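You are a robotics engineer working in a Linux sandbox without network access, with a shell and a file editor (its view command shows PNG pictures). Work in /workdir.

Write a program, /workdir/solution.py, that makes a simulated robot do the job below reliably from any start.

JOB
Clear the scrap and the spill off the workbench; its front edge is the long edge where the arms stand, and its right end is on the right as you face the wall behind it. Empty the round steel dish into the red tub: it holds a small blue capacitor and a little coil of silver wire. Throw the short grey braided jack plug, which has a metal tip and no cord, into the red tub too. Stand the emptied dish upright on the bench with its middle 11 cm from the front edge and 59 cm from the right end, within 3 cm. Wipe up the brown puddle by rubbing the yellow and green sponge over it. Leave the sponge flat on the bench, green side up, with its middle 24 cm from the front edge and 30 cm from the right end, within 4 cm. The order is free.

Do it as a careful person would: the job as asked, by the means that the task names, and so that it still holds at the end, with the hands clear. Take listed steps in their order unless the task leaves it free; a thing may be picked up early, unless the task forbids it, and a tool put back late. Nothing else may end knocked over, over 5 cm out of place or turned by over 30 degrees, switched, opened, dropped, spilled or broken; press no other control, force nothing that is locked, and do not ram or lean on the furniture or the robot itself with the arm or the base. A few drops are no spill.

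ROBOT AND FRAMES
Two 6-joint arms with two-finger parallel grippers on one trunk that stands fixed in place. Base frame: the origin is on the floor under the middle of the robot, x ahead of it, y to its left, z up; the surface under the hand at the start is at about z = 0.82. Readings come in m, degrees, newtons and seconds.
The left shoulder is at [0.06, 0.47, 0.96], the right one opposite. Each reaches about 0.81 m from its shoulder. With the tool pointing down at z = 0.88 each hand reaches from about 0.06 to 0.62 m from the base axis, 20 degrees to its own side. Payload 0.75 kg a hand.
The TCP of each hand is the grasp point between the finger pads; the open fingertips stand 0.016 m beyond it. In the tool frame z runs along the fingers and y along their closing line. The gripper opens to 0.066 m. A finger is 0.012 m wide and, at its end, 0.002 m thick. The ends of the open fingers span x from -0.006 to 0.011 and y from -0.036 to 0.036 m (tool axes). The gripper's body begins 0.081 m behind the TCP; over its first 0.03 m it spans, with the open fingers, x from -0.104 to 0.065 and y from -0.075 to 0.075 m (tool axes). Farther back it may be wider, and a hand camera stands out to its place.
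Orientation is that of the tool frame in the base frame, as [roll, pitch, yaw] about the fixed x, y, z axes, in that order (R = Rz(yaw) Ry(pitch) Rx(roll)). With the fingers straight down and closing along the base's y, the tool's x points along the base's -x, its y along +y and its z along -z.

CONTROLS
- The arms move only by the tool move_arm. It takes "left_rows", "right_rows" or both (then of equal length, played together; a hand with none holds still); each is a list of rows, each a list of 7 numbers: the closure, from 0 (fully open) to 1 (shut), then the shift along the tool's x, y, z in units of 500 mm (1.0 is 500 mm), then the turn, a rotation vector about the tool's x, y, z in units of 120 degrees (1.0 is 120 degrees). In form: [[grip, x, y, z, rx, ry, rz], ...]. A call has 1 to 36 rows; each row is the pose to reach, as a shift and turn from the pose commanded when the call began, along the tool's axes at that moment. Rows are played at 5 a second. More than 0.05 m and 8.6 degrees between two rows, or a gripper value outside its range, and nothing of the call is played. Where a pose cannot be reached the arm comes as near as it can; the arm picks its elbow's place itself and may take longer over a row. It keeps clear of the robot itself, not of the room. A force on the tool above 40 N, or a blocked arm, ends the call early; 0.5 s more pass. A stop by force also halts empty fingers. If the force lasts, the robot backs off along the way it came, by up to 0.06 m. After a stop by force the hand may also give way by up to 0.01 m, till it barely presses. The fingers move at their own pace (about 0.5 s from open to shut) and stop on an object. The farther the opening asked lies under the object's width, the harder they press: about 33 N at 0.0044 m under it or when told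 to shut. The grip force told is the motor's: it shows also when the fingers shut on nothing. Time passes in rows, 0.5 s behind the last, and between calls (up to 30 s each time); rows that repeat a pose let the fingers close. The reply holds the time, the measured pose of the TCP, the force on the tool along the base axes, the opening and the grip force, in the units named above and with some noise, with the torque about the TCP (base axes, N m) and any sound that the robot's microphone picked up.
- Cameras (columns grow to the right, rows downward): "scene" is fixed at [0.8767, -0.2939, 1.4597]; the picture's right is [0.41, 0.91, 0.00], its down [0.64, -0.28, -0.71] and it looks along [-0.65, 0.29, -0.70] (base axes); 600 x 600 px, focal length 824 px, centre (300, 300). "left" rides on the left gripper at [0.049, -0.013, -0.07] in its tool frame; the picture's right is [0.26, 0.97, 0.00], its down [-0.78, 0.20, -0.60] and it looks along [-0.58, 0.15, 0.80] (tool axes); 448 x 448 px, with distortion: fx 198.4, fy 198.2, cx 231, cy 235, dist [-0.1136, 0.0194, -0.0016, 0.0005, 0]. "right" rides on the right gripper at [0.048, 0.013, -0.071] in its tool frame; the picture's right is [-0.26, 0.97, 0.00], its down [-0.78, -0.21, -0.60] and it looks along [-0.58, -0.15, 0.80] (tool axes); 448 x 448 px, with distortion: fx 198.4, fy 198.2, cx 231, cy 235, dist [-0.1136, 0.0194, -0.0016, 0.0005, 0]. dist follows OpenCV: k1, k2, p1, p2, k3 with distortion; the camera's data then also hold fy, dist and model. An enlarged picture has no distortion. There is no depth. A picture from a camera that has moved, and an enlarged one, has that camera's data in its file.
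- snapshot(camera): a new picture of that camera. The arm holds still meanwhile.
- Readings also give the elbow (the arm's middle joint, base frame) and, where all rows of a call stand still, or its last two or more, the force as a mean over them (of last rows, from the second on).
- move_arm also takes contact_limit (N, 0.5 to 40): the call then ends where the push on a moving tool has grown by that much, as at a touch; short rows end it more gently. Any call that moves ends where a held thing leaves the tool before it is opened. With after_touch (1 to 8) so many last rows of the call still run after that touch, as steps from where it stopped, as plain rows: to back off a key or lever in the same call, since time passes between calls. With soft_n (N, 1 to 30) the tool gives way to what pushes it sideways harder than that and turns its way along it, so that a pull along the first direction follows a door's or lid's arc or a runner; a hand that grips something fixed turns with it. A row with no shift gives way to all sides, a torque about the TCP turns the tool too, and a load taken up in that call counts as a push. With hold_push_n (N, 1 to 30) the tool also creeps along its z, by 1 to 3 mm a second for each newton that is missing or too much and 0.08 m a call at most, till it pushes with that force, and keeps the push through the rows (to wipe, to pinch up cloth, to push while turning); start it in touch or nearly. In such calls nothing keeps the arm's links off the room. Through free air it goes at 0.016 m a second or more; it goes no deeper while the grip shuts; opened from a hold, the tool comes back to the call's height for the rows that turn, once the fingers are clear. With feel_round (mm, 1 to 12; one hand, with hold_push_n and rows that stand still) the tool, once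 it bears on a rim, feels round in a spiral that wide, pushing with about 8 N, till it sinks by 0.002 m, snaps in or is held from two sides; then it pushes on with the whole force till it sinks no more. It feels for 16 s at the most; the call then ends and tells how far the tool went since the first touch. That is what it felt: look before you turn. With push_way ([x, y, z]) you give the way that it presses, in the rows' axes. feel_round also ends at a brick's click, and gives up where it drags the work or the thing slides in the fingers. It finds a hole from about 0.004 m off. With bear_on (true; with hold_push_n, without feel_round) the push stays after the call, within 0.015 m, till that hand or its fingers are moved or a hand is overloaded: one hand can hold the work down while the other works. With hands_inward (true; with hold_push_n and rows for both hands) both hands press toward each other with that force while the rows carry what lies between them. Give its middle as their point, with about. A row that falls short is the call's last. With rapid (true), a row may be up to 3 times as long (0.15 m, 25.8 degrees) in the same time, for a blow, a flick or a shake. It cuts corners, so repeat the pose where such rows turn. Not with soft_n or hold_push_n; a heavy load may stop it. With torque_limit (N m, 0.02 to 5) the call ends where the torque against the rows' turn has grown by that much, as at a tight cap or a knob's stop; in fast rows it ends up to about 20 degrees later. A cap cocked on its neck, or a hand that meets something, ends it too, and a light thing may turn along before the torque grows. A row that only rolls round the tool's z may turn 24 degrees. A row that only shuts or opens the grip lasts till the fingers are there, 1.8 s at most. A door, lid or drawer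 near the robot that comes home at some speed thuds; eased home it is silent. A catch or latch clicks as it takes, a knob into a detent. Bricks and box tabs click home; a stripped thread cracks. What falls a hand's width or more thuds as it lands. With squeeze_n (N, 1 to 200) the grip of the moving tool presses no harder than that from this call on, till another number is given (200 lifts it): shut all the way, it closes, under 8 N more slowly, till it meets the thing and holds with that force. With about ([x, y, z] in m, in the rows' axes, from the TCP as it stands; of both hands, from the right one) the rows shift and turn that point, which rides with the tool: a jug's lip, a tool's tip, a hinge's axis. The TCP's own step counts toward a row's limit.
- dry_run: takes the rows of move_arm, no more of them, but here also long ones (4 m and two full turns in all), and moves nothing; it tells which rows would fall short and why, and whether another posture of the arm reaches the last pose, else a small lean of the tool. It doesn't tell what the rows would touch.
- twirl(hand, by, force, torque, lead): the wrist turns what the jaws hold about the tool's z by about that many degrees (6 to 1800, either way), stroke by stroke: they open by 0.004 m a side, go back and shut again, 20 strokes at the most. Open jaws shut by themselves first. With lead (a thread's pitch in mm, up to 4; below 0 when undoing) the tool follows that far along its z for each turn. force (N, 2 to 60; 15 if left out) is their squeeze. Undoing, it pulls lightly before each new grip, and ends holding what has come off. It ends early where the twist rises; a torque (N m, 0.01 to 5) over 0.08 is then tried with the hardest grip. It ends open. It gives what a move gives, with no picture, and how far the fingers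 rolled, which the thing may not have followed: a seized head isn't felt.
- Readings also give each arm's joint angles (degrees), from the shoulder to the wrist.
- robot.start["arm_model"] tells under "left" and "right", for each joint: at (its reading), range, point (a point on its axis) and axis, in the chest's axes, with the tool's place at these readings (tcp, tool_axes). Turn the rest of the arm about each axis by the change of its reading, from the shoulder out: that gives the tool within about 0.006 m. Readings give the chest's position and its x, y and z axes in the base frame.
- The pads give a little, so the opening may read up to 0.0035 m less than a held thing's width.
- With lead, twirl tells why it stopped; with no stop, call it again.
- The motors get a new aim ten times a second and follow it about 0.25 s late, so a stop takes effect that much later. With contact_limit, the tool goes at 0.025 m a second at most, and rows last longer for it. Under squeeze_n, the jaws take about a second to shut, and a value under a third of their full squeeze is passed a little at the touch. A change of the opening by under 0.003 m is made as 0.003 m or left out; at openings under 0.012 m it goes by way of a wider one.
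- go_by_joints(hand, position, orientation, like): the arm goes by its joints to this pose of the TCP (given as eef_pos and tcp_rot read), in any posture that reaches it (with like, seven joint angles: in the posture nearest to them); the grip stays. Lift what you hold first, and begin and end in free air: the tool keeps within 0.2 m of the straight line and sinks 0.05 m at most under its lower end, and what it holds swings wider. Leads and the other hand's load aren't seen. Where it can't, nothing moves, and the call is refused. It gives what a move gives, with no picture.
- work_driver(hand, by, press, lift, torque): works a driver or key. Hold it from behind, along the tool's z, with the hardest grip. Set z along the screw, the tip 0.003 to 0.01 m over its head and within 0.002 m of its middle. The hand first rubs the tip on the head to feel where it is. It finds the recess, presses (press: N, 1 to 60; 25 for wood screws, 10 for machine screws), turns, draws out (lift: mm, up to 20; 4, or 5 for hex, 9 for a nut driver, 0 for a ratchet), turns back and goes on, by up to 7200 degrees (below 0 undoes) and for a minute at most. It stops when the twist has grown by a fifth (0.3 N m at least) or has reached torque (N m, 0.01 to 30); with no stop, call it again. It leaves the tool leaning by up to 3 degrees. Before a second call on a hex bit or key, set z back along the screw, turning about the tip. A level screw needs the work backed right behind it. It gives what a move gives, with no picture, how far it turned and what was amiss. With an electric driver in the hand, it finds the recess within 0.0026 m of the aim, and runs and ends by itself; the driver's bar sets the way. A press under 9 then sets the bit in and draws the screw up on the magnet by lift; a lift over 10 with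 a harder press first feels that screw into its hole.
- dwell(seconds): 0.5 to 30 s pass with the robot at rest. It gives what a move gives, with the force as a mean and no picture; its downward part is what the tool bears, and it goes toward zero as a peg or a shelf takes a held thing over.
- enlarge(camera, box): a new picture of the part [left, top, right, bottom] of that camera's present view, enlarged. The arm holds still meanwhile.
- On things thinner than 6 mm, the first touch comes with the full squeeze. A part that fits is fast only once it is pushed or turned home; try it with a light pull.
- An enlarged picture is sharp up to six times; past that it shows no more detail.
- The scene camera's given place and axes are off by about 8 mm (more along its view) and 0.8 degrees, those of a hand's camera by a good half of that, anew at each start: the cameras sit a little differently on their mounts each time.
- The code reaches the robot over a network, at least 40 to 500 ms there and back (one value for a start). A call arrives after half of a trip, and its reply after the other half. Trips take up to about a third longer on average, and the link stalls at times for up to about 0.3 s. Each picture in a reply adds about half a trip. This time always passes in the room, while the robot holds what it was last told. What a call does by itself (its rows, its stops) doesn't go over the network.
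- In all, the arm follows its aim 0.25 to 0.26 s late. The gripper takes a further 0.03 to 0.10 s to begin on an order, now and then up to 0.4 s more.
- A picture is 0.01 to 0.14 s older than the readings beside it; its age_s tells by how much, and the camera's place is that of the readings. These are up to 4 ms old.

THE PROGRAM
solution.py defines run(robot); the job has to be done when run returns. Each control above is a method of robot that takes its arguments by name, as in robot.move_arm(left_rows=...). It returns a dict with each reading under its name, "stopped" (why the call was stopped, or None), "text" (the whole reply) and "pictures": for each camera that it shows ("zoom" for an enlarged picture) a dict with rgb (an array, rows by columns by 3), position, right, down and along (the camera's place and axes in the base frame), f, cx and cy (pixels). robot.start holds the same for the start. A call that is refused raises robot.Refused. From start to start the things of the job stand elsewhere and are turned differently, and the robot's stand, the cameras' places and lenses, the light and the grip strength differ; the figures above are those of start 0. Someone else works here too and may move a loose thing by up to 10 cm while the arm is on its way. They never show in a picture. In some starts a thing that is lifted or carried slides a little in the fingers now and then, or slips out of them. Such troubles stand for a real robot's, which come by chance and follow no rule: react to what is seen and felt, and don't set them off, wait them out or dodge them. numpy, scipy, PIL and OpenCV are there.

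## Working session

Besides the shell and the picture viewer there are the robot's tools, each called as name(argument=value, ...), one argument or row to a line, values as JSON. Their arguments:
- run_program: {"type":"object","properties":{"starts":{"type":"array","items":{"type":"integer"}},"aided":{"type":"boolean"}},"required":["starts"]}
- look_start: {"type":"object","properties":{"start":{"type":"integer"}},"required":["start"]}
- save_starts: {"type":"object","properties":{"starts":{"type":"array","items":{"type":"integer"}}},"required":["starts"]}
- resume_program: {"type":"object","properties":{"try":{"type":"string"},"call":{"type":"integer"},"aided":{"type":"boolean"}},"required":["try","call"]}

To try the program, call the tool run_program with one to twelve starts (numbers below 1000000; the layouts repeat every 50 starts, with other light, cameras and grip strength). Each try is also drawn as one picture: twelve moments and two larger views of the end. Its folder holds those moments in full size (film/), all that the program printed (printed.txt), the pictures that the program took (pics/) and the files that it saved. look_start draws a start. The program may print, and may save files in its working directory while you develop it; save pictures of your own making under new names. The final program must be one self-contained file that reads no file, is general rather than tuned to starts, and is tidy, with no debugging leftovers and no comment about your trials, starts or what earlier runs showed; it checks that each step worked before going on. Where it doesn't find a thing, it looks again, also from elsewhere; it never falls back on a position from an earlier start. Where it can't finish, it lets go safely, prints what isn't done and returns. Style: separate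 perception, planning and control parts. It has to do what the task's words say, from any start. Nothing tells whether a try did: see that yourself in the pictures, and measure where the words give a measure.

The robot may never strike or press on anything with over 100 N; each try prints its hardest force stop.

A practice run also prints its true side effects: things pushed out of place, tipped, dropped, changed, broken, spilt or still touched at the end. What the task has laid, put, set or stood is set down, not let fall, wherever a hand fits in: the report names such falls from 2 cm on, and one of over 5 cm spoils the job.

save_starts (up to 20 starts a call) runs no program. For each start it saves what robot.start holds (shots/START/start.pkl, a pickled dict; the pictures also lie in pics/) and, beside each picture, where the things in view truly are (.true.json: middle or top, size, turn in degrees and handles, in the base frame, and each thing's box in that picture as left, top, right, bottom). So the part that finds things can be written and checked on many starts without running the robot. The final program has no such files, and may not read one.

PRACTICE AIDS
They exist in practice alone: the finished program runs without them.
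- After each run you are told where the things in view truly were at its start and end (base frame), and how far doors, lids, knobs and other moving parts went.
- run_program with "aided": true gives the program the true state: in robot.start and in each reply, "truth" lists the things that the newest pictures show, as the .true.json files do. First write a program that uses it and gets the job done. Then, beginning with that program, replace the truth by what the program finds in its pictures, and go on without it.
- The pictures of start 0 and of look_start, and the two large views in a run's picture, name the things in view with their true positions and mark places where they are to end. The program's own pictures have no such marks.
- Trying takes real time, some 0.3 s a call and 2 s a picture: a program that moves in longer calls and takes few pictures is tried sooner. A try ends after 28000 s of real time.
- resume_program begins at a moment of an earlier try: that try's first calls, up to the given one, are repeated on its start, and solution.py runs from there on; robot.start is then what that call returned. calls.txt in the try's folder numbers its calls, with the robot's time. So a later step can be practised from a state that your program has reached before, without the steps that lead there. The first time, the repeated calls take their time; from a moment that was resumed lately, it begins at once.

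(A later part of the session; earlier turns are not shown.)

View /workdir/dev/m1.png

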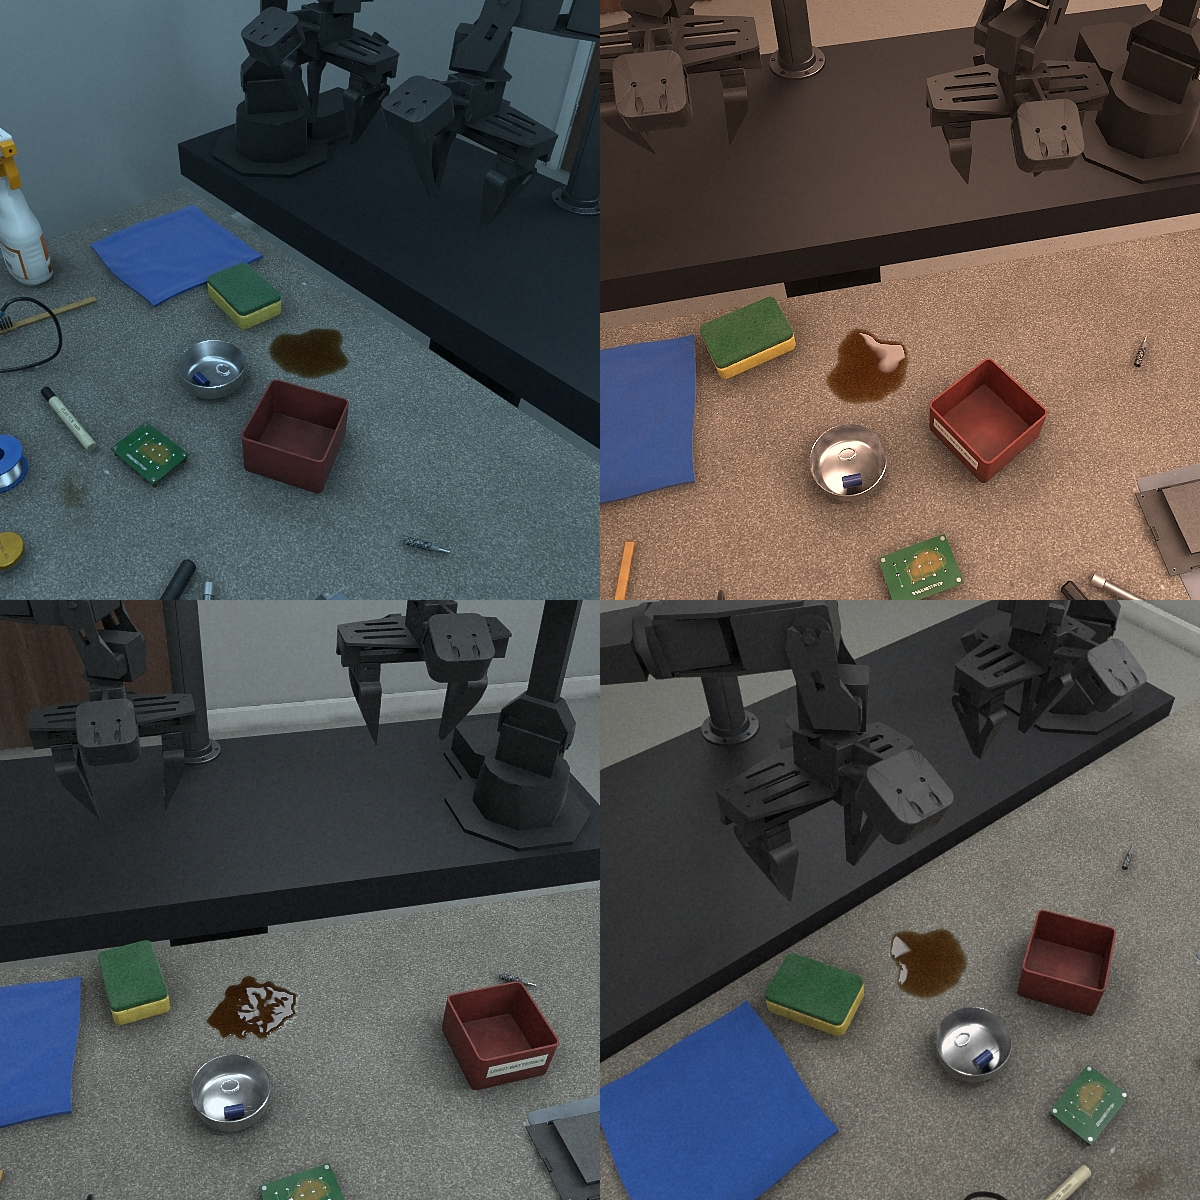

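run_program(
  starts=[218,377,319,215,313,326,203,278,270,351,274,205],
  aided=true,
)

```text
start 218: the program ran to its end; ended at 327 s after 134 calls; force stops 0; side effects: none; picture: runs/031_start218/film.png
truly, at the start (base frame, m): blue capacitor middle [0.497, -0.074, 0.83], turned -90.0 degrees; red battery recycling tub middle [0.477, 0.067, 0.847], turned 28.0 degrees; tinned wire coil middle [0.465, -0.08, 0.827], turned -90.0 degrees; braided jack plug middle [0.459, 0.236, 0.824], turned 122.0 degrees; steel dish middle [0.48, -0.08, 0.834], turned -90.0 degrees; workbench front strip top [0.365, 0.4, 0.82], turned -90.0 degrees; sponge middle [0.363, -0.168, 0.836]; microfibre cloth middle [0.368, -0.332, 0.823], its own corners [[0.275, -0.234, 0.823], [0.269, -0.42, 0.823], [0.455, -0.427, 0.823], [0.461, -0.241, 0.823]], 100% lying open; bench cleaner bottle trigger middle [0.55, -0.389, 1.0], turned to -0.0 degrees (shut 0.0, open 20.0); green filter board middle [0.6, -0.03, 0.826], turned -82.0 degrees
truly, at the end (base frame, m): blue capacitor middle [0.504, 0.087, 0.828], turned 129.0 degrees; red battery recycling tub middle [0.477, 0.067, 0.847], turned 28.0 degrees; tinned wire coil middle [0.456, 0.063, 0.825], turned 77.0 degrees; braided jack plug middle [0.487, 0.067, 0.826], turned 92.0 degrees; steel dish middle [0.35, 0.097, 0.834], turned -42.0 degrees; workbench front strip top [0.365, 0.4, 0.82], turned -90.0 degrees; sponge middle [0.483, -0.192, 0.836]; bench cleaner bottle trigger middle [0.55, -0.389, 1.0], turned to -0.0 degrees (shut 0.0, open 20.0); microfibre cloth middle [0.368, -0.332, 0.823], its own corners [[0.275, -0.234, 0.823], [0.269, -0.42, 0.823], [0.455, -0.427, 0.823], [0.461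, -0.241, 0.823]], 100% lying open; bench cleaner bottle middle [0.55, -0.42, 0.932], turned -90.0 degrees; white battery wire middle [0.582, 0.366, 0.842]; open radio middle [0.61, 0.456, 0.845], turned -90.0 degrees; flux brush middle [0.581, -0.32, 0.828], turned -10.0 degrees; battery pack middle [0.605, 0.293, 0.829], turned -89.0 degrees
truly, parts that move: bench cleaner bottle trigger turns from 0 (shut) to 20 (open) degrees: -0 at the start, -0 to -0 on the way, -0 at the end
Done.

start 377: the program ran to its end; ended at 312 s after 132 calls; force stops 0; side effects: none; picture: runs/031_start377/film.png
truly, at the start (base frame, m): blue capacitor middle [0.497, -0.024, 0.83], turned -90.0 degrees; red battery recycling tub middle [0.467, 0.121, 0.847], turned 29.0 degrees; tinned wire coil middle [0.465, -0.03, 0.827], turned -90.0 degrees; braided jack plug middle [0.407, 0.329, 0.824], turned 143.0 degrees; steel dish middle [0.48, -0.03, 0.834], turned -90.0 degrees; workbench front strip top [0.365, 0.45, 0.82], turned -90.0 degrees; sponge middle [0.3, -0.12, 0.836]; microfibre cloth middle [0.368, -0.282, 0.823], its own corners [[0.275, -0.184, 0.823], [0.269, -0.37, 0.823], [0.455, -0.377, 0.823], [0.461, -0.191, 0.823]], 100% lying open; bench cleaner bottle trigger middle [0.55, -0.339, 1.0], turned to -0.0 degrees (shut 0.0, open 20.0); green filter board middle [0.6, 0.02, 0.826], turned -82.0 degrees; battery pack middle [0.605, 0.343, 0.829], turned -89.0 degrees; back cover middle [0.61, 0.334, 0.824], turned -89.0 degrees; small hex driver middle [0.693, 0.178, 0.826], turned -154.0 degrees; precision screwdriver middle [0.685, 0.234, 0.825], turned -131.0 degrees; bench cleaner bottle middle [0.55, -0.37, 0.932], turned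 -90.0 degrees
truly, at the end (base frame, m): blue capacitor middle [0.494, 0.108, 0.828], turned 85.0 degrees; red battery recycling tub middle [0.467, 0.121, 0.847], turned 29.0 degrees; tinned wire coil middle [0.471, 0.152, 0.825], turned 134.0 degrees; braided jack plug middle [0.465, 0.119, 0.826], turned 115.0 degrees; steel dish middle [0.351, 0.15, 0.834], turned -53.0 degrees; workbench front strip top [0.365, 0.45, 0.82], turned -90.0 degrees; sponge middle [0.477, -0.14, 0.836]; bench cleaner bottle trigger middle [0.55, -0.339, 1.0], turned to -0.0 degrees (shut 0.0, open 20.0); microfibre cloth middle [0.368, -0.282, 0.823], its own corners [[0.275, -0.184, 0.823], [0.269, -0.37, 0.823], [0.455, -0.377, 0.823], [0.461, -0.191, 0.823]], 100% lying open; bench cleaner bottle middle [0.55, -0.37, 0.932], turned -90.0 degrees; open radio middle [0.61, 0.506, 0.845], turned -90.0 degrees; battery pack middle [0.605, 0.343, 0.829], turned -89.0 degrees; back cover middle [0.61, 0.334, 0.824], turned -89.0 degrees
truly, parts that move: bench cleaner bottle trigger turns from 0 (shut) to 20 (open) degrees: -0 at the start, -0 to -0 on the way, -0 at the end
Done.

start 319: the program ran to its end; ended at 326 s after 144 calls; force stops 0; side effects: none; picture: runs/031_start319/film.png
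truly, at the start (base frame, m): blue capacitor middle [0.497, -0.024, 0.83], turned -90.0 degrees; red battery recycling tub middle [0.472, 0.26, 0.847], turned 93.0 degrees; tinned wire coil middle [0.465, -0.03, 0.827], turned -90.0 degrees; braided jack plug middle [0.384, 0.329, 0.824], turned 57.0 degrees; steel dish middle [0.48, -0.03, 0.834], turned -90.0 degrees; workbench front strip top [0.365, 0.45, 0.82], turned -90.0 degrees; sponge middle [0.306, -0.122, 0.836]; microfibre cloth middle [0.368, -0.282, 0.823], its own corners [[0.275, -0.185, 0.823], [0.269, -0.37, 0.823], [0.455, -0.377, 0.823], [0.461, -0.191, 0.823]], 100% lying open; green filter board middle [0.6, 0.02, 0.826], turned -82.0 degrees; bench cleaner bottle middle [0.55, -0.37, 0.932], turned -90.0 degrees; flux pen middle [0.642, -0.084, 0.826], turned 0.0 degrees; flux pen's cap middle [0.642, -0.131, 0.826], turned 0.0 degrees; flux brush middle [0.581, -0.27, 0.828], turned -10.0 degrees
truly, at the end (base frame, m): blue capacitor middle [0.49, 0.271, 0.828], turned 55.0 degrees; red battery recycling tub middle [0.472, 0.26, 0.847], turned 93.0 degrees; tinned wire coil middle [0.446, 0.273, 0.83], turned 129.0 degrees; braided jack plug middle [0.475, 0.259, 0.826], turned -12.0 degrees; steel dish middle [0.35, 0.152, 0.834], turned -46.0 degrees; sponge middle [0.483, -0.138, 0.836]; bench cleaner bottle trigger middle [0.55, -0.339, 1.0], turned to -0.0 degrees (shut 0.0, open 20.0); microfibre cloth middle [0.368, -0.282, 0.823], its own corners [[0.275, -0.185, 0.823], [0.269, -0.37, 0.823], [0.455, -0.377, 0.823], [0.461, -0.191, 0.823]], 100% lying open; bench cleaner bottle middle [0.55, -0.37, 0.932], turned -90.0 degrees; battery plug middle [0.577, 0.424, 0.849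], turned -90.0 degrees; white battery wire middle [0.582, 0.416, 0.842]; black battery wire middle [0.584, 0.416, 0.843]; open radio middle [0.61, 0.506, 0.845], turned -90.0 degrees; battery pack middle [0.606, 0.342, 0.829], turned -89.0 degrees; back cover middle [0.61, 0.334, 0.824], turned -89.0 degrees; flux brush middle [0.581, -0.27, 0.828], turned -10.0 degrees
truly, parts that move: bench cleaner bottle trigger turns from 0 (shut) to 20 (open) degrees: -0 at the start, -0 to -0 on the way, -0 at the end
Done.

start 215: the program ran to its end; ended at 350 s after 133 calls; force stops 0; side effects: none; picture: runs/031_start215/film.png
truly, at the start (base frame, m): blue capacitor middle [0.447, -0.074, 0.83], turned -90.0 degrees; red battery recycling tub middle [0.424, 0.068, 0.847], turned 122.0 degrees; tinned wire coil middle [0.415, -0.08, 0.827], turned -90.0 degrees; braided jack plug middle [0.353, 0.274, 0.824], turned 116.0 degrees; steel dish middle [0.43, -0.08, 0.834], turned -90.0 degrees; workbench front strip top [0.315, 0.4, 0.82], turned -90.0 degrees; sponge middle [0.273, -0.173, 0.836]; bench cleaner bottle trigger middle [0.5, -0.389, 1.0], turned to -0.0 degrees (shut 0.0, open 20.0); microfibre cloth middle [0.318, -0.332, 0.823], its own corners [[0.225, -0.234, 0.823], [0.219, -0.42, 0.823], [0.405, -0.427, 0.823], [0.411, -0.241, 0.823]], 100% lying open; bench cleaner bottle middle [0.5, -0.42, 0.932], turned -90.0 degrees; green filter board middle [0.55, -0.03, 0.826], turned -82.0 degrees; flux pen's cap middle [0.592, -0.181, 0.826], turned 0.0 degrees; flux pen middle [0.592, -0.133, 0.826], turned 0.0 degrees; flux brush middle [0.531, -0.32, 0.828], turned -10.0 degrees; soldering iron middle [0.686, -0.2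, 0.9], turned 0.0 degrees; battery pack middle [0.555, 0.293, 0.829], turned -89.0 degrees
truly, at the end (base frame, m): blue capacitor middle [0.407, 0.077, 0.828], turned 66.0 degrees; red battery recycling tub middle [0.424, 0.068, 0.847], turned 122.0 degrees; tinned wire coil middle [0.44, 0.073, 0.829], turned 9.0 degrees; braided jack plug middle [0.421, 0.06, 0.826], turned 67.0 degrees; steel dish middle [0.301, 0.1, 0.834], turned -155.0 degrees; workbench front strip top [0.315, 0.4, 0.82], turned -90.0 degrees; sponge middle [0.435, -0.188, 0.836]; bench cleaner bottle trigger middle [0.5, -0.389, 1.0], turned to -0.0 degrees (shut 0.0, open 20.0); bench cleaner bottle middle [0.5, -0.42, 0.932], turned -90.0 degrees; microfibre cloth middle [0.318, -0.332, 0.823], its own corners [[0.225, -0.234, 0.823], [0.219, -0.42, 0.823], [0.405, -0.427, 0.823], [0.411, -0.241, 0.823]], 100% lying open; open radio middle [0.56, 0.456, 0.845], turned -90.0 degrees; flux brush middle [0.531, -0.32, 0.828], turned -10.0 degrees; battery pack middle [0.555, 0.293, 0.829], turned -89.0 degrees; back cover middle [0.56, 0.284, 0.824], turned -89.0 degrees; silicone work mat middle [0.618, 0.392, 0.822], turned -87.0 degrees
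truly, parts that move: bench cleaner bottle trigger turns from 0 (shut) to 20 (open) degrees: -0 at the start, -0 to -0 on the way, -0 at the end
Done.

start 313: the program ran to its end; ended at 322 s after 132 calls; force stops 0; side effects: none; picture: runs/031_start313/film.png
truly, at the start (base frame, m): blue capacitor middle [0.497, -0.024, 0.83], turned -90.0 degrees; red battery recycling tub middle [0.478, 0.078, 0.847], turned -6.0 degrees; tinned wire coil middle [0.465, -0.03, 0.827], turned -90.0 degrees; braided jack plug middle [0.344, 0.286, 0.824], turned 115.0 degrees; steel dish middle [0.48, -0.03, 0.834], turned -90.0 degrees; workbench front strip top [0.365, 0.45, 0.82], turned -90.0 degrees; sponge middle [0.302, -0.122, 0.836]; microfibre cloth middle [0.368, -0.282, 0.823], its own corners [[0.275, -0.184, 0.823], [0.269, -0.37, 0.823], [0.455, -0.377, 0.823], [0.461, -0.191, 0.823]], 100% lying open; bench cleaner bottle trigger middle [0.55, -0.339, 1.0], turned to -0.0 degrees (shut 0.0, open 20.0); bench cleaner bottle middle [0.55, -0.37, 0.932], turned -90.0 degrees; flux brush middle [0.581, -0.27, 0.828], turned -10.0 degrees; flux pen's cap middle [0.642, -0.131, 0.826], turned 0.0 degrees; green filter board middle [0.6, 0.02, 0.826], turned -82.0 degrees; flux pen middle [0.642, -0.083, 0.826], turned 0.0 degrees; battery pack middle [0.605, 0.343, 0.829], turned -89.0 degrees; back cover middle [0.61, 0.334, 0.824], turned -89.0 degrees
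truly, at the end (base frame, m): blue capacitor middle [0.51, 0.07, 0.828], turned 78.0 degrees; red battery recycling tub middle [0.478, 0.078, 0.847], turned -6.0 degrees; tinned wire coil middle [0.475, 0.101, 0.825], turned 127.0 degrees; braided jack plug middle [0.477, 0.072, 0.826], turned -178.0 degrees; steel dish middle [0.334, 0.15, 0.834], turned -55.0 degrees; workbench front strip top [0.365, 0.45, 0.82], turned -90.0 degrees; sponge middle [0.457, -0.138, 0.836]; bench cleaner bottle trigger middle [0.55, -0.339, 1.0], turned to -0.0 degrees (shut 0.0, open 20.0); microfibre cloth middle [0.368, -0.282, 0.823], its own corners [[0.275, -0.184, 0.823], [0.269, -0.37, 0.823], [0.455, -0.377, 0.823], [0.461, -0.191, 0.823]], 100% lying open; bench cleaner bottle middle [0.55, -0.37, 0.932], turned -90.0 degrees; white battery wire middle [0.582, 0.416, 0.842]; open radio middle [0.61, 0.506, 0.845], turned -90.0 degrees; battery pack middle [0.605, 0.343, 0.829], turned -89.0 degrees; back cover middle [0.61, 0.334, 0.824], turned -89.0 degrees; flux brush middle [0.581, -0.27, 0.828], turned -10.0 degrees
truly, parts that move: bench cleaner bottle trigger turns from 0 (shut) to 20 (open) degrees: -0 at the start, -0 to -0 on the way, -0 at the end; temperature dial turns from -135 (shut) to 135 (open) degrees: -45 at the start, -45 to -45 on the way, -45 at the end; soldering station switch turns from -12 (shut) to 12 (open) degrees: -12 at the start, -12 to -12 on the way, -12 at the end
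Done.

start 326: the program ran to its end; ended at 348 s after 129 calls; force stops 0; side effects: none; picture: runs/031_start326/film.png
truly, at the start (base frame, m): blue capacitor middle [0.497, -0.074, 0.83], turned -90.0 degrees; red battery recycling tub middle [0.478, 0.068, 0.847], turned 67.0 degrees; tinned wire coil middle [0.465, -0.08, 0.827], turned -90.0 degrees; braided jack plug middle [0.404, 0.303, 0.824], turned 7.0 degrees; steel dish middle [0.48, -0.08, 0.834], turned -90.0 degrees; workbench front strip top [0.365, 0.4, 0.82], turned -90.0 degrees; sponge middle [0.3, -0.171, 0.836]; microfibre cloth middle [0.368, -0.332, 0.823], its own corners [[0.275, -0.235, 0.823], [0.269, -0.42, 0.823], [0.455, -0.427, 0.823], [0.461, -0.241, 0.823]], 100% lying open; green filter board middle [0.6, -0.03, 0.826], turned -82.0 degrees
truly, at the end (base frame, m): blue capacitor middle [0.505, 0.079, 0.828], turned -131.0 degrees; red battery recycling tub middle [0.478, 0.068, 0.847], turned 67.0 degrees; tinned wire coil middle [0.512, 0.063, 0.828], turned 170.0 degrees; braided jack plug middle [0.49, 0.06, 0.826], turned -6.0 degrees; steel dish middle [0.35, 0.097, 0.834], turned -58.0 degrees; workbench front strip top [0.365, 0.4, 0.82], turned -90.0 degrees; sponge middle [0.48, -0.191, 0.836]; bench cleaner bottle trigger middle [0.55, -0.389, 1.0], turned to -0.0 degrees (shut 0.0, open 20.0); microfibre cloth middle [0.368, -0.332, 0.823], its own corners [[0.275, -0.235, 0.823], [0.269, -0.42, 0.823], [0.455, -0.427, 0.823], [0.461, -0.241, 0.823]], 100% lying open; bench cleaner bottle middle [0.55, -0.42, 0.932], turned -90.0 degrees; white battery wire middle [0.582, 0.366, 0.842]; black battery wire middle [0.584, 0.366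, 0.843]; open radio middle [0.61, 0.456, 0.845], turned -90.0 degrees; flux brush middle [0.581, -0.32, 0.828], turned -10.0 degrees
truly, parts that move: bench cleaner bottle trigger turns from 0 (shut) to 20 (open) degrees: -0 at the start, -0 to -0 on the way, -0 at the end
Done.

start 203: the program ran to its end; ended at 2719 s after 1221 calls; force stops 0; side effects: none; picture: runs/031_start203/film.png
truly, at the start (base frame, m): blue capacitor middle [0.497, -0.124, 0.83], turned -90.0 degrees; red battery recycling tub middle [0.487, 0.05, 0.847], turned -165.0 degrees; tinned wire coil middle [0.465, -0.13, 0.827], turned -90.0 degrees; braided jack plug middle [0.474, 0.151, 0.824], turned 19.0 degrees; steel dish middle [0.48, -0.13, 0.834], turned -90.0 degrees; workbench front strip top [0.365, 0.35, 0.82], turned -90.0 degrees; sponge middle [0.299, -0.21, 0.836]; bench cleaner bottle trigger middle [0.55, -0.439, 1.0], turned to -0.0 degrees (shut 0.0, open 20.0); microfibre cloth middle [0.368, -0.382, 0.823], its own corners [[0.275, -0.284, 0.823], [0.269, -0.47, 0.823], [0.455, -0.477, 0.823], [0.461, -0.291, 0.823]], 100% lying open; green filter board middle [0.6, -0.08, 0.826], turned -82.0 degrees; battery pack middle [0.605, 0.243, 0.829], turned -89.0 degrees; back cover middle [0.61, 0.234, 0.824], turned -89.0 degrees
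truly, at the end (base frame, m): blue capacitor middle [0.507, -0.126, 0.83], turned -91.0 degrees; red battery recycling tub middle [0.487, 0.05, 0.847], turned -166.0 degrees; tinned wire coil middle [0.475, -0.131, 0.827], turned -91.0 degrees; braided jack plug middle [0.494, 0.043, 0.826], turned -44.0 degrees; steel dish middle [0.49, -0.132, 0.834], turned -91.0 degrees; workbench front strip top [0.365, 0.35, 0.82], turned -90.0 degrees; sponge middle [0.476, -0.248, 0.836]; bench cleaner bottle trigger middle [0.55, -0.439, 1.0], turned to -0.0 degrees (shut 0.0, open 20.0); microfibre cloth middle [0.368, -0.382, 0.823], its own corners [[0.275, -0.284, 0.823], [0.269, -0.47, 0.823], [0.455, -0.477, 0.823], [0.461, -0.291, 0.823]], 100% lying open; bench cleaner bottle middle [0.55, -0.47, 0.932], turned -90.0 degrees; open radio middle [0.61, 0.406, 0.845], turned -90.0 degrees; flux brush middle [0.581, -0.37, 0.828], turned -10.0 degrees
truly, parts that move: bench cleaner bottle trigger turns from 0 (shut) to 20 (open) degrees: -0 at the start, -0 to -0 on the way, -0 at the end; clear screw box lid turns from 0 (shut) to 175 (open) degrees: 95 at the start, 95 to 95 on the way, 95 at the end
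empty_dish: the dish is out of sight
empty_dish: the dish is out of sight
empty_dish: the dish is out of sight
gather_capacitor: the capacitor is out of sight
gather_capacitor: the capacitor is out of sight
gather_capacitor: the capacitor is out of sight
gather_coil: the coil is out of sight
gather_coil: the coil is out of sight
gather_coil: the coil is out of sight
stand_dish: the dish is out of sight
stand_dish: the dish is out of sight
stand_dish: the dish is out of sight
empty_dish: the dish is out of sight
empty_dish: the dish is out of sight
empty_dish: the dish is out of sight
gather_capacitor: the capacitor is out of sight
gather_capacitor: the capacitor is out of sight
gather_capacitor: the capacitor is out of sight
gather_coil: the coil is nowhere to be seen
gather_coil: the coil is out of sight
gather_coil: the dish is out of sight
stand_dish: the dish is out of sight
stand_dish: the dish is out of sight
stand_dish: the dish is out of sight
Not done: the dish is not emptied; the capacitor is not seen in the tub; the coil is not seen in the tub; the dish doesn't stand at its place.

start 278: the program ran to its end; ended at 355 s after 135 calls; force stops 0; side effects: none; picture: runs/031_start278/film.png
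truly, at the start (base frame, m): blue capacitor middle [0.447, -0.074, 0.83], turned -90.0 degrees; red battery recycling tub middle [0.425, 0.056, 0.847], turned -95.0 degrees; tinned wire coil middle [0.415, -0.08, 0.827], turned -90.0 degrees; braided jack plug middle [0.32, 0.274, 0.824], turned 82.0 degrees; steel dish middle [0.43, -0.08, 0.834], turned -90.0 degrees; workbench front strip top [0.315, 0.4, 0.82], turned -90.0 degrees; sponge middle [0.334, -0.176, 0.836]; microfibre cloth middle [0.318, -0.332, 0.823], its own corners [[0.225, -0.234, 0.823], [0.219, -0.42, 0.823], [0.405, -0.427, 0.823], [0.411, -0.241, 0.823]], 100% lying open; green filter board middle [0.55, -0.03, 0.826], turned -82.0 degrees; small hex driver middle [0.643, 0.128, 0.826], turned -154.0 degrees; flux pen middle [0.592, -0.133, 0.826], turned 0.0 degrees; flux pen's cap middle [0.592, -0.181, 0.826], turned 0.0 degrees; battery pack middle [0.555, 0.293, 0.829], turned -89.0 degrees; bench cleaner bottle middle [0.5, -0.42, 0.932], turned -90.0 degrees; back cover middle [0.56, 0.284, 0.824], turned -89.0 degrees; precision screwdriver middle [0.635, 0.184, 0.825], turned -131.0 degrees
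truly, at the end (base frame, m): blue capacitor middle [0.388, 0.033, 0.828], turned -102.0 degrees; red battery recycling tub middle [0.425, 0.056, 0.847], turned -95.0 degrees; tinned wire coil middle [0.434, 0.026, 0.825], turned -169.0 degrees; braided jack plug middle [0.423, 0.061, 0.826], turned 153.0 degrees; steel dish middle [0.306, 0.098, 0.834], turned 27.0 degrees; workbench front strip top [0.315, 0.4, 0.82], turned -90.0 degrees; sponge middle [0.425, -0.188, 0.836]; bench cleaner bottle trigger middle [0.5, -0.389, 1.0], turned to -0.0 degrees (shut 0.0, open 20.0); microfibre cloth middle [0.318, -0.332, 0.823], its own corners [[0.225, -0.234, 0.823], [0.219, -0.42, 0.823], [0.405, -0.427, 0.823], [0.411, -0.241, 0.823]], 100% lying open; bench cleaner bottle middle [0.5, -0.42, 0.932], turned -90.0 degrees; open radio middle [0.56, 0.456, 0.845], turned -90.0 degrees; flux brush middle [0.531, -0.32, 0.828], turned -10.0 degrees; battery pack middle [0.555, 0.293, 0.829], turned -89.0 degrees; back cover middle [0.56, 0.284, 0.824], turned -89.0 degrees; silicone work mat middle [0.618, 0.392, 0.822], turned -87.0 degrees
truly, parts that move: bench cleaner bottle trigger turns from 0 (shut) to 20 (open) degrees: -0 at the start, -0 to -0 on the way, -0 at the end
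Done.

start 270: the program ran to its end; ended at 356 s after 142 calls; force stops 1, the hardest at 40 N; side effects: none; picture: runs/031_start270/film.png
truly, at the start (base frame, m): blue capacitor middle [0.497, -0.124, 0.83], turned -90.0 degrees; red battery recycling tub middle [0.46, 0.042, 0.847], turned -1.0 degrees; tinned wire coil middle [0.465, -0.13, 0.827], turned -90.0 degrees; braided jack plug middle [0.48, 0.263, 0.824], turned -113.0 degrees; steel dish middle [0.48, -0.13, 0.834], turned -90.0 degrees; workbench front strip top [0.365, 0.35, 0.82], turned -90.0 degrees; sponge middle [0.315, -0.24, 0.836]; microfibre cloth middle [0.368, -0.382, 0.823], its own corners [[0.275, -0.285, 0.823], [0.269, -0.47, 0.823], [0.455, -0.477, 0.823], [0.461, -0.291, 0.823]], 100% lying open; bench cleaner bottle middle [0.55, -0.47, 0.932], turned -90.0 degrees; green filter board middle [0.6, -0.08, 0.826], turned -82.0 degrees; flux pen's cap middle [0.642, -0.231, 0.826], turned 0.0 degrees; flux pen middle [0.642, -0.184, 0.826], turned 0.0 degrees; flux brush middle [0.581, -0.37, 0.828], turned -10.0 degrees; soldering iron middle [0.736, -0.25, 0.9], turned 0.0 degrees; solder reel middle [0.728, -0.167, 0.834], turned -90.0 degrees; soldering iron's cord middle [0.742, -0.267, 0.845]
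truly, at the end (base frame, m): blue capacitor middle [0.425, 0.035, 0.828], turned -99.0 degrees; red battery recycling tub middle [0.46, 0.042, 0.847], turned -1.0 degrees; tinned wire coil middle [0.428, 0.012, 0.829], turned -172.0 degrees; braided jack plug middle [0.477, 0.039, 0.826], turned -47.0 degrees; steel dish middle [0.35, 0.05, 0.834], turned 24.0 degrees; workbench front strip top [0.365, 0.35, 0.82], turned -90.0 degrees; sponge middle [0.481, -0.238, 0.836]; bench cleaner bottle trigger middle [0.55, -0.439, 1.0], turned to -0.0 degrees (shut 0.0, open 20.0); microfibre cloth middle [0.368, -0.382, 0.823], its own corners [[0.275, -0.285, 0.823], [0.269, -0.47, 0.823], [0.455, -0.477, 0.823], [0.461, -0.291, 0.823]], 100% lying open; bench cleaner bottle middle [0.55, -0.47, 0.932], turned -90.0 degrees; black battery wire middle [0.584, 0.316, 0.843]; flux brush middle [0.581, -0.37, 0.828], turned -10.0 degrees; open radio middle [0.61, 0.406, 0.845], turned -90.0 degrees
truly, parts that move: bench cleaner bottle trigger turns from 0 (shut) to 20 (open) degrees: -0 at the start, -0 to -0 on the way, -0 at the end
Done.

start 351: the program ran to its end; ended at 332 s after 142 calls; force stops 0; side effects: none; picture: runs/031_start351/film.png
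truly, at the start (base frame, m): blue capacitor middle [0.497, -0.074, 0.83], turned -90.0 degrees; red battery recycling tub middle [0.475, 0.138, 0.847], turned -165.0 degrees; tinned wire coil middle [0.465, -0.08, 0.827], turned -90.0 degrees; braided jack plug middle [0.418, 0.22, 0.824], turned 21.0 degrees; steel dish middle [0.48, -0.08, 0.834], turned -90.0 degrees; workbench front strip top [0.365, 0.4, 0.82], turned -90.0 degrees; sponge middle [0.316, -0.168, 0.836]; microfibre cloth middle [0.368, -0.332, 0.823], its own corners [[0.275, -0.234, 0.823], [0.269, -0.42, 0.823], [0.455, -0.427, 0.823], [0.461, -0.241, 0.823]], 100% lying open; bench cleaner bottle trigger middle [0.55, -0.389, 1.0], turned to -0.0 degrees (shut 0.0, open 20.0); green filter board middle [0.6, -0.03, 0.826], turned -82.0 degrees; battery pack middle [0.605, 0.293, 0.829], turned -89.0 degrees; back cover middle [0.61, 0.284, 0.824], turned -89.0 degrees; bench cleaner bottle middle [0.55, -0.42, 0.932], turned -90.0 degrees; small hex driver middle [0.693, 0.128, 0.826], turned -154.0 degrees; precision screwdriver middle [0.685, 0.184, 0.825], turned -131.0 degrees; flux pen's cap middle [0.642, -0.181, 0.826], turned 0.0 degrees
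truly, at the end (base frame, m): blue capacitor middle [0.44, 0.142, 0.828], turned -44.0 degrees; red battery recycling tub middle [0.475, 0.138, 0.847], turned -166.0 degrees; tinned wire coil middle [0.451, 0.163, 0.825], turned 7.0 degrees; braided jack plug middle [0.485, 0.14, 0.826], turned 162.0 degrees; steel dish middle [0.351, 0.096, 0.834], turned -46.0 degrees; workbench front strip top [0.365, 0.4, 0.82], turned -90.0 degrees; sponge middle [0.481, -0.192, 0.836]; bench cleaner bottle trigger middle [0.55, -0.389, 1.0], turned to -0.0 degrees (shut 0.0, open 20.0); microfibre cloth middle [0.368, -0.332, 0.823], its own corners [[0.275, -0.234, 0.823], [0.269, -0.42, 0.823], [0.455, -0.427, 0.823], [0.461, -0.241, 0.823]], 100% lying open; bench cleaner bottle middle [0.55, -0.42, 0.932], turned -90.0 degrees; white battery wire middle [0.582, 0.366, 0.842]; black battery wire middle [0.584, 0.366, 0.843]; open radio middle [0.61, 0.456, 0.845], turned -90.0 degrees; flux brush middle [0.581, -0.32, 0.828], turned -10.0 degrees; battery pack middle [0.605, 0.293, 0.829], turned -89.0 degrees
truly, parts that move: bench cleaner bottle trigger turns from 0 (shut) to 20 (open) degrees: -0 at the start, -0 to -0 on the way, -0 at the end
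Done.

start 274: the program ran to its end; ended at 332 s after 135 calls; force stops 0; side effects: none; picture: runs/031_start274/film.png
truly, at the start (base frame, m): blue capacitor middle [0.547, -0.024, 0.83], turned -90.0 degrees; red battery recycling tub middle [0.53, 0.157, 0.847], turned -57.0 degrees; tinned wire coil middle [0.515, -0.03, 0.827], turned -90.0 degrees; braided jack plug middle [0.367, 0.203, 0.824], turned -146.0 degrees; steel dish middle [0.53, -0.03, 0.834], turned -90.0 degrees; sponge middle [0.499, -0.133, 0.836]; microfibre cloth middle [0.418, -0.282, 0.823], its own corners [[0.325, -0.185, 0.823], [0.319, -0.37, 0.823], [0.505, -0.377, 0.823], [0.511, -0.191, 0.823]], 100% lying open; bench cleaner bottle trigger middle [0.6, -0.339, 1.0], turned to -0.0 degrees (shut 0.0, open 20.0); bench cleaner bottle middle [0.6, -0.37, 0.932], turned -90.0 degrees; flux brush middle [0.631, -0.27, 0.828], turned -10.0 degrees; green filter board middle [0.65, 0.02, 0.826], turned -82.0 degrees; flux pen's cap middle [0.692, -0.131, 0.826], turned 0.0 degrees; flux pen middle [0.692, -0.084, 0.826], turned 0.0 degrees
truly, at the end (base frame, m): blue capacitor middle [0.54, 0.171, 0.828], turned 113.0 degrees; red battery recycling tub middle [0.53, 0.157, 0.847], turned -57.0 degrees; tinned wire coil middle [0.553, 0.181, 0.825], turned 36.0 degrees; braided jack plug middle [0.532, 0.161, 0.826], turned 113.0 degrees; steel dish middle [0.402, 0.148, 0.834], turned -52.0 degrees; workbench front strip top [0.415, 0.45, 0.82], turned -90.0 degrees; sponge middle [0.527, -0.14, 0.836]; microfibre cloth middle [0.418, -0.282, 0.823], its own corners [[0.325, -0.185, 0.823], [0.319, -0.37, 0.823], [0.505, -0.377, 0.823], [0.511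, -0.191, 0.823]], 100% lying open; bench cleaner bottle trigger middle [0.6, -0.339, 1.0], turned to -0.0 degrees (shut 0.0, open 20.0); bench cleaner bottle middle [0.6, -0.37, 0.932], turned -90.0 degrees; white battery wire middle [0.632, 0.416, 0.842]; black battery wire middle [0.634, 0.416, 0.843]
truly, parts that move: bench cleaner bottle trigger turns from 0 (shut) to 20 (open) degrees: -0 at the start, -0 to -0 on the way, -0 at the end
Done.

start 205: the program ran to its end; ended at 354 s after 133 calls; force stops 0; side effects: none; picture: runs/031_start205/film.png
truly, at the start (base frame, m): blue capacitor middle [0.447, -0.024, 0.83], turned -90.0 degrees; red battery recycling tub middle [0.42, 0.13, 0.847], turned -90.0 degrees; tinned wire coil middle [0.415, -0.03, 0.827], turned -90.0 degrees; braided jack plug middle [0.31, 0.132, 0.824], turned 7.0 degrees; steel dish middle [0.43, -0.03, 0.834], turned -90.0 degrees; workbench front strip top [0.315, 0.45, 0.82], turned -90.0 degrees; sponge middle [0.278, -0.11, 0.836]; bench cleaner bottle trigger middle [0.5, -0.339, 1.0], turned to -0.0 degrees (shut 0.0, open 20.0); microfibre cloth middle [0.318, -0.282, 0.823], its own corners [[0.225, -0.184, 0.823], [0.219, -0.37, 0.823], [0.405, -0.377, 0.823], [0.411, -0.191, 0.823]], 100% lying open; bench cleaner bottle middle [0.5, -0.37, 0.932], turned -90.0 degrees; green filter board middle [0.55, 0.02, 0.826], turned -82.0 degrees; flux brush middle [0.531, -0.27, 0.828], turned -10.0 degrees; flux pen's cap middle [0.592, -0.131, 0.826], turned 0.0 degrees; flux pen middle [0.592, -0.083, 0.826], turned 0.0 degrees; soldering iron middle [0.686, -0.15, 0.9], turned 0.0 degrees; small hex driver middle [0.643, 0.178, 0.826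], turned -154.0 degrees
truly, at the end (base frame, m): blue capacitor middle [0.426, 0.12, 0.828], turned 127.0 degrees; red battery recycling tub middle [0.42, 0.13, 0.847], turned -90.0 degrees; tinned wire coil middle [0.428, 0.157, 0.825], turned 125.0 degrees; braided jack plug middle [0.41, 0.12, 0.826], turned -41.0 degrees; steel dish middle [0.301, 0.148, 0.834], turned -4.0 degrees; workbench front strip top [0.315, 0.45, 0.82], turned -90.0 degrees; sponge middle [0.427, -0.142, 0.836]; microfibre cloth middle [0.318, -0.282, 0.823], its own corners [[0.225, -0.184, 0.823], [0.219, -0.37, 0.823], [0.405, -0.377, 0.823], [0.411, -0.191, 0.823]], 100% lying open; bench cleaner bottle middle [0.5, -0.37, 0.932], turned -90.0 degrees; open radio middle [0.56, 0.506, 0.845], turned -90.0 degrees; battery pack middle [0.555, 0.343, 0.829], turned -89.0 degrees; back cover middle [0.56, 0.334, 0.824], turned -89.0 degrees; flux brush middle [0.531, -0.27, 0.828], turned -10.0 degrees; silicone work mat middle [0.618, 0.442, 0.822], turned -87.0 degrees
truly, parts that move: bench cleaner bottle trigger turns from 0 (shut) to 20 (open) degrees: -0 at the start, -0 to -0 on the way, -0 at the end; temperature dial turns from -135 (shut) to 135 (open) degrees: -45 at the start, -45 to -45 on the way, -45 at the end
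Done.
```

```bash
cd /workdir; grep -n -v "moved\|route" runs/031_start203/notes.txt | cut -c1-220 | head -70; echo; grep -n "find_edges" runs/031_start*/notes.txt
```

```text
1:  0   0.0 #### STEP survey
10: 14  15.8 find_edges [ 0.244 -0.537] 3.553e-15
11: 15  15.8 find tub [Thing(0.4900 0.0544 14.7)] true [[0.487, 0.05, 0.847], -165, 0]
12: 15  15.8 find dish [Thing(0.6120 -0.3687 0.0)] true [[0.48, -0.13, 0.834], -90, 0]
13: 15  15.8 find sponge [Thing(0.3028 -0.2047 26.8)] true [[0.299, -0.21, 0.836], None, None]
14: 17  15.8 find_stains 7281 1
15: 17  15.8 #### STEP throw_plug
16: 18  15.8 find tub [Thing(0.4900 0.0544 14.7)] true [[0.487, 0.05, 0.847], -165, 0]
17: 19  15.8 find plug [Thing(0.4767 0.1568 -159.0)] true [[0.474, 0.151, 0.824], 19, 0]
18: 20  15.8 find plug [Thing(0.4773 0.1570 -160.4)] true [[0.474, 0.151, 0.824], 19, 0]
19: 20  15.8 plan_drop 1.752 Pose([0.4872 0.057  0.8821] yaw -44.0 tilt 20.0)
20: 20  15.8 plan_drop 2.477 Pose([0.4859 0.0493 0.885 ] yaw 26.8 tilt 40.0)
21: 20  15.8 plan_pinch left 0.6965 Pose([0.    0.    0.015] yaw -180.0 tilt 0.0)
24: 23  59.2   look left 69 Pose([0.4806 0.1546 0.9023] yaw 19.7 tilt 0.7) [-1.5 -0.5 -1.7] [-2.1 -2.2  1.4]
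25: 23  59.2 find plug [Thing(0.4766 0.1551 -159.9)] true [[0.474, 0.151, 0.824], 19, 0]
27: 25  63.3   look left 65 Pose([0.4774 0.1557 0.8678] yaw 20.1 tilt 0.4) [-1.6 -0.4 -2.3] [-2.  -2.2  1.4]
28: 25  63.3 find plug [Thing(0.4765 0.1550 -160.1)] true [[0.474, 0.151, 0.824], 19, 0]
33: 30  70.0   look left 84 Pose([0.4763 0.1558 0.8352] yaw 19.9 tilt 0.1) [-1.8 -0.1 -2.1] [-2.1 -2.1  1.4]
34: 31  72.8 grip left [0] 0.0065 23.9
36: 32  74.9 plan_drop 1.727 Pose([0.4886 0.0558 0.8721] yaw -44.0 tilt 20.0)
39: 35  81.4   look left 73 Pose([0.4879 0.0576 0.9174] yaw -44.0 tilt 20.0) [-2.4  1.7  0.3] [-2.2 -1.7  1.2]
40: 35  81.4 find tub [Thing(0.4909 0.0550 13.9)] true [[0.487, 0.05, 0.847], -165, 0]
41: 36  81.4   look left 72 Pose([0.4879 0.0577 0.9174] yaw -44.0 tilt 20.0) [-2.4  1.8  0.3] [-2.2 -1.7  1.2]
42: 36  81.4 plan_drop 1.744 Pose([0.4895 0.0564 0.8721] yaw -43.9 tilt 20.0)
46: 39  90.3 grip left [0.022] 0.0224 0.1
48: 40  92.5 plan_view 0.7209 left Pose([0.4955 0.0975 0.9407] yaw 77.7 tilt 20.0)
51: 43 102.4   look left 72 Pose([0.4963 0.0922 0.9425] yaw 77.3 tilt 20.4) [ 0.  -3.   2.7] [-2.5 -2.1  1.2]
53: 45 105.3   look left 71 Pose([0.4957 0.0978 0.9399] yaw 78.0 tilt 20.1) [ 0.  -3.   2.6] [-2.5 -2.1  1.2]
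54: 45 105.3 find tub [Thing(0.4905 0.0558 104.7)] true [[0.487, 0.05, 0.847], -166, 0]
55: 46 105.3 tub_contents {'plug'}
58: 49 116.1 find tub [Thing(0.4900 0.0543 104.7)] true [[0.487, 0.05, 0.847], -166, 0]
59: 49 116.1 find dish [Thing(0.6120 -0.3687 0.0)] true [[0.48, -0.13, 0.834], -90, 0]
60: 49 116.1 find sponge [Thing(0.3028 -0.2047 26.7)] true [[0.299, -0.21, 0.836], None, None]
61: 50 116.1 find_stains 7287 1
62: 50 116.1 #### STEP empty_dish
63: 51 116.1 find tub [Thing(0.4901 0.0544 14.6)] true [[0.487, 0.05, 0.847], -166, 0]
64: 52 116.1 find dish [Thing(0.6120 -0.3687 0.0)] true [[0.48, -0.13, 0.834], -90, 0]
65: 53 116.1 plan_dish_grasp right 2.357 Pose([0.0127 0.0353 0.0262] yaw -22.5 tilt 42.0)
66: 54 116.1 find dish [Thing(0.6120 -0.3687 0.0)] true [[0.48, -0.13, 0.834], -90, 0]
67: 55 116.1 plan_dish_grasp right 1.257 Pose([0.0127 0.0353 0.0262] yaw -22.5 tilt 42.0)
70: 58 130.8   look right 74 Pose([ 0.6306 -0.3331  0.898 ] yaw -23.2 tilt 42.3) [ 4.5  3.  -2.4] [ 0.2  0.2 -0.5]
71: 58 130.8 find dish NONE true [[0.48, -0.13, 0.834], -90, 0]
72: 59 130.8 find dish NONE true [[0.48, -0.13, 0.834], -90, 0]
73: 60 130.8 find dish NONE true [[0.48, -0.13, 0.834], -90, 0]
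74: 60 130.8 PRINT empty_dish: the dish is out of sight
75: 61 135.3 grip right [0.0424] 0.0426 0.1
79: 65 145.8 find tub [Thing(0.4900 0.0543 104.6)] true [[0.487, 0.05, 0.847], -166, 0]
80: 65 145.8 find dish [Thing(0.6120 -0.3687 0.0)] true [[0.48, -0.13, 0.834], -90, 0]
81: 65 145.8 find sponge [Thing(0.3027 -0.2047 26.8)] true [[0.299, -0.21, 0.836], None, None]
82: 66 145.8 find_stains 7278 1
83: 66 145.8 #### STEP empty_dish
84: 67 145.8 find tub [Thing(0.4900 0.0543 104.7)] true [[0.487, 0.05, 0.847], -166, 0]
85: 68 145.8 find dish [Thing(0.6120 -0.3687 0.0)] true [[0.48, -0.13, 0.834], -90, 0]
86: 69 145.8 plan_dish_grasp right 2.269 Pose([0.0127 0.0353 0.0262] yaw -22.5 tilt 42.0)
87: 70 145.8 find dish [Thing(0.6120 -0.3687 0.0)] true [[0.48, -0.13, 0.834], -90, 0]
88: 71 145.8 plan_dish_grasp right 1.249 Pose([0.0127 0.0353 0.0262] yaw -22.5 tilt 42.0)
91: 74 161.4   look right 64 Pose([ 0.6266 -0.3329  0.9008] yaw -22.7 tilt 42.5) [ 4.4  2.8 -2.3] [ 0.1  0.2 -0.5]
92: 74 161.4 find dish NONE true [[0.48, -0.13, 0.834], -90, 0]
93: 75 161.4 find dish NONE true [[0.48, -0.13, 0.834], -90, 0]
94: 76 161.4 find dish NONE true [[0.48, -0.13, 0.834], -90, 0]
95: 76 161.4 PRINT empty_dish: the dish is out of sight
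96: 77 165.9 grip right [0.042] 0.0422 0.1
100: 81 175.9 find tub [Thing(0.4900 0.0543 14.7)] true [[0.487, 0.05, 0.847], -166, 0]
101: 81 175.9 find dish [Thing(0.6120 -0.3687 0.0)] true [[0.48, -0.13, 0.834], -90, 0]
102: 81 175.9 find sponge [Thing(0.3028 -0.2047 26.7)] true [[0.299, -0.21, 0.836], None, None]
103: 82 175.9 find_stains 7284 1
104: 82 175.9 #### STEP empty_dish
105: 83 175.9 find tub [Thing(0.4900 0.0543 104.7)] true [[0.487, 0.05, 0.847], -166, 0]
106: 84 175.9 find dish [Thing(0.6120 -0.3687 0.0)] true [[0.48, -0.13, 0.834], -90, 0]
107: 85 175.9 plan_dish_grasp right 2.278 Pose([0.0127 0.0353 0.0262] yaw -22.5 tilt 42.0)

runs/031_start203/notes.txt:10: 14  15.8 find_edges [ 0.244 -0.537] 3.553e-15
runs/031_start205/notes.txt:10: 14  19.4 find_edges [ 0.1906 -0.4422] 0.1
runs/031_start215/notes.txt:10: 14  16.7 find_edges [ 0.1881 -0.4829] -0.3
runs/031_start218/notes.txt:10: 14  15.2 find_edges [ 0.2458 -0.4883] 0.2
runs/031_start270/notes.txt:10: 14  16.8 find_edges [ 0.243 -0.54 ] 3.553e-15
runs/031_start274/notes.txt:10: 14  16.3 find_edges [ 0.2928 -0.4408] -0.1
runs/031_start278/notes.txt:10: 14  17.5 find_edges [ 0.1919 -0.4898] -0.1
runs/031_start313/notes.txt:10: 14  16.8 find_edges [ 0.2213 -0.4356] -0.4
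runs/031_start319/notes.txt:10: 14  15.3 find_edges [ 0.2416 -0.4414] -0.3
runs/031_start326/notes.txt:10: 14  18.0 find_edges [ 0.2452 -0.4896] -0.2
runs/031_start351/notes.txt:10: 14  15.3 find_edges [ 0.2479 -0.4915] 0.3
runs/031_start377/notes.txt:10: 14  15.6 find_edges [ 0.2468 -0.4403] 0.2
```

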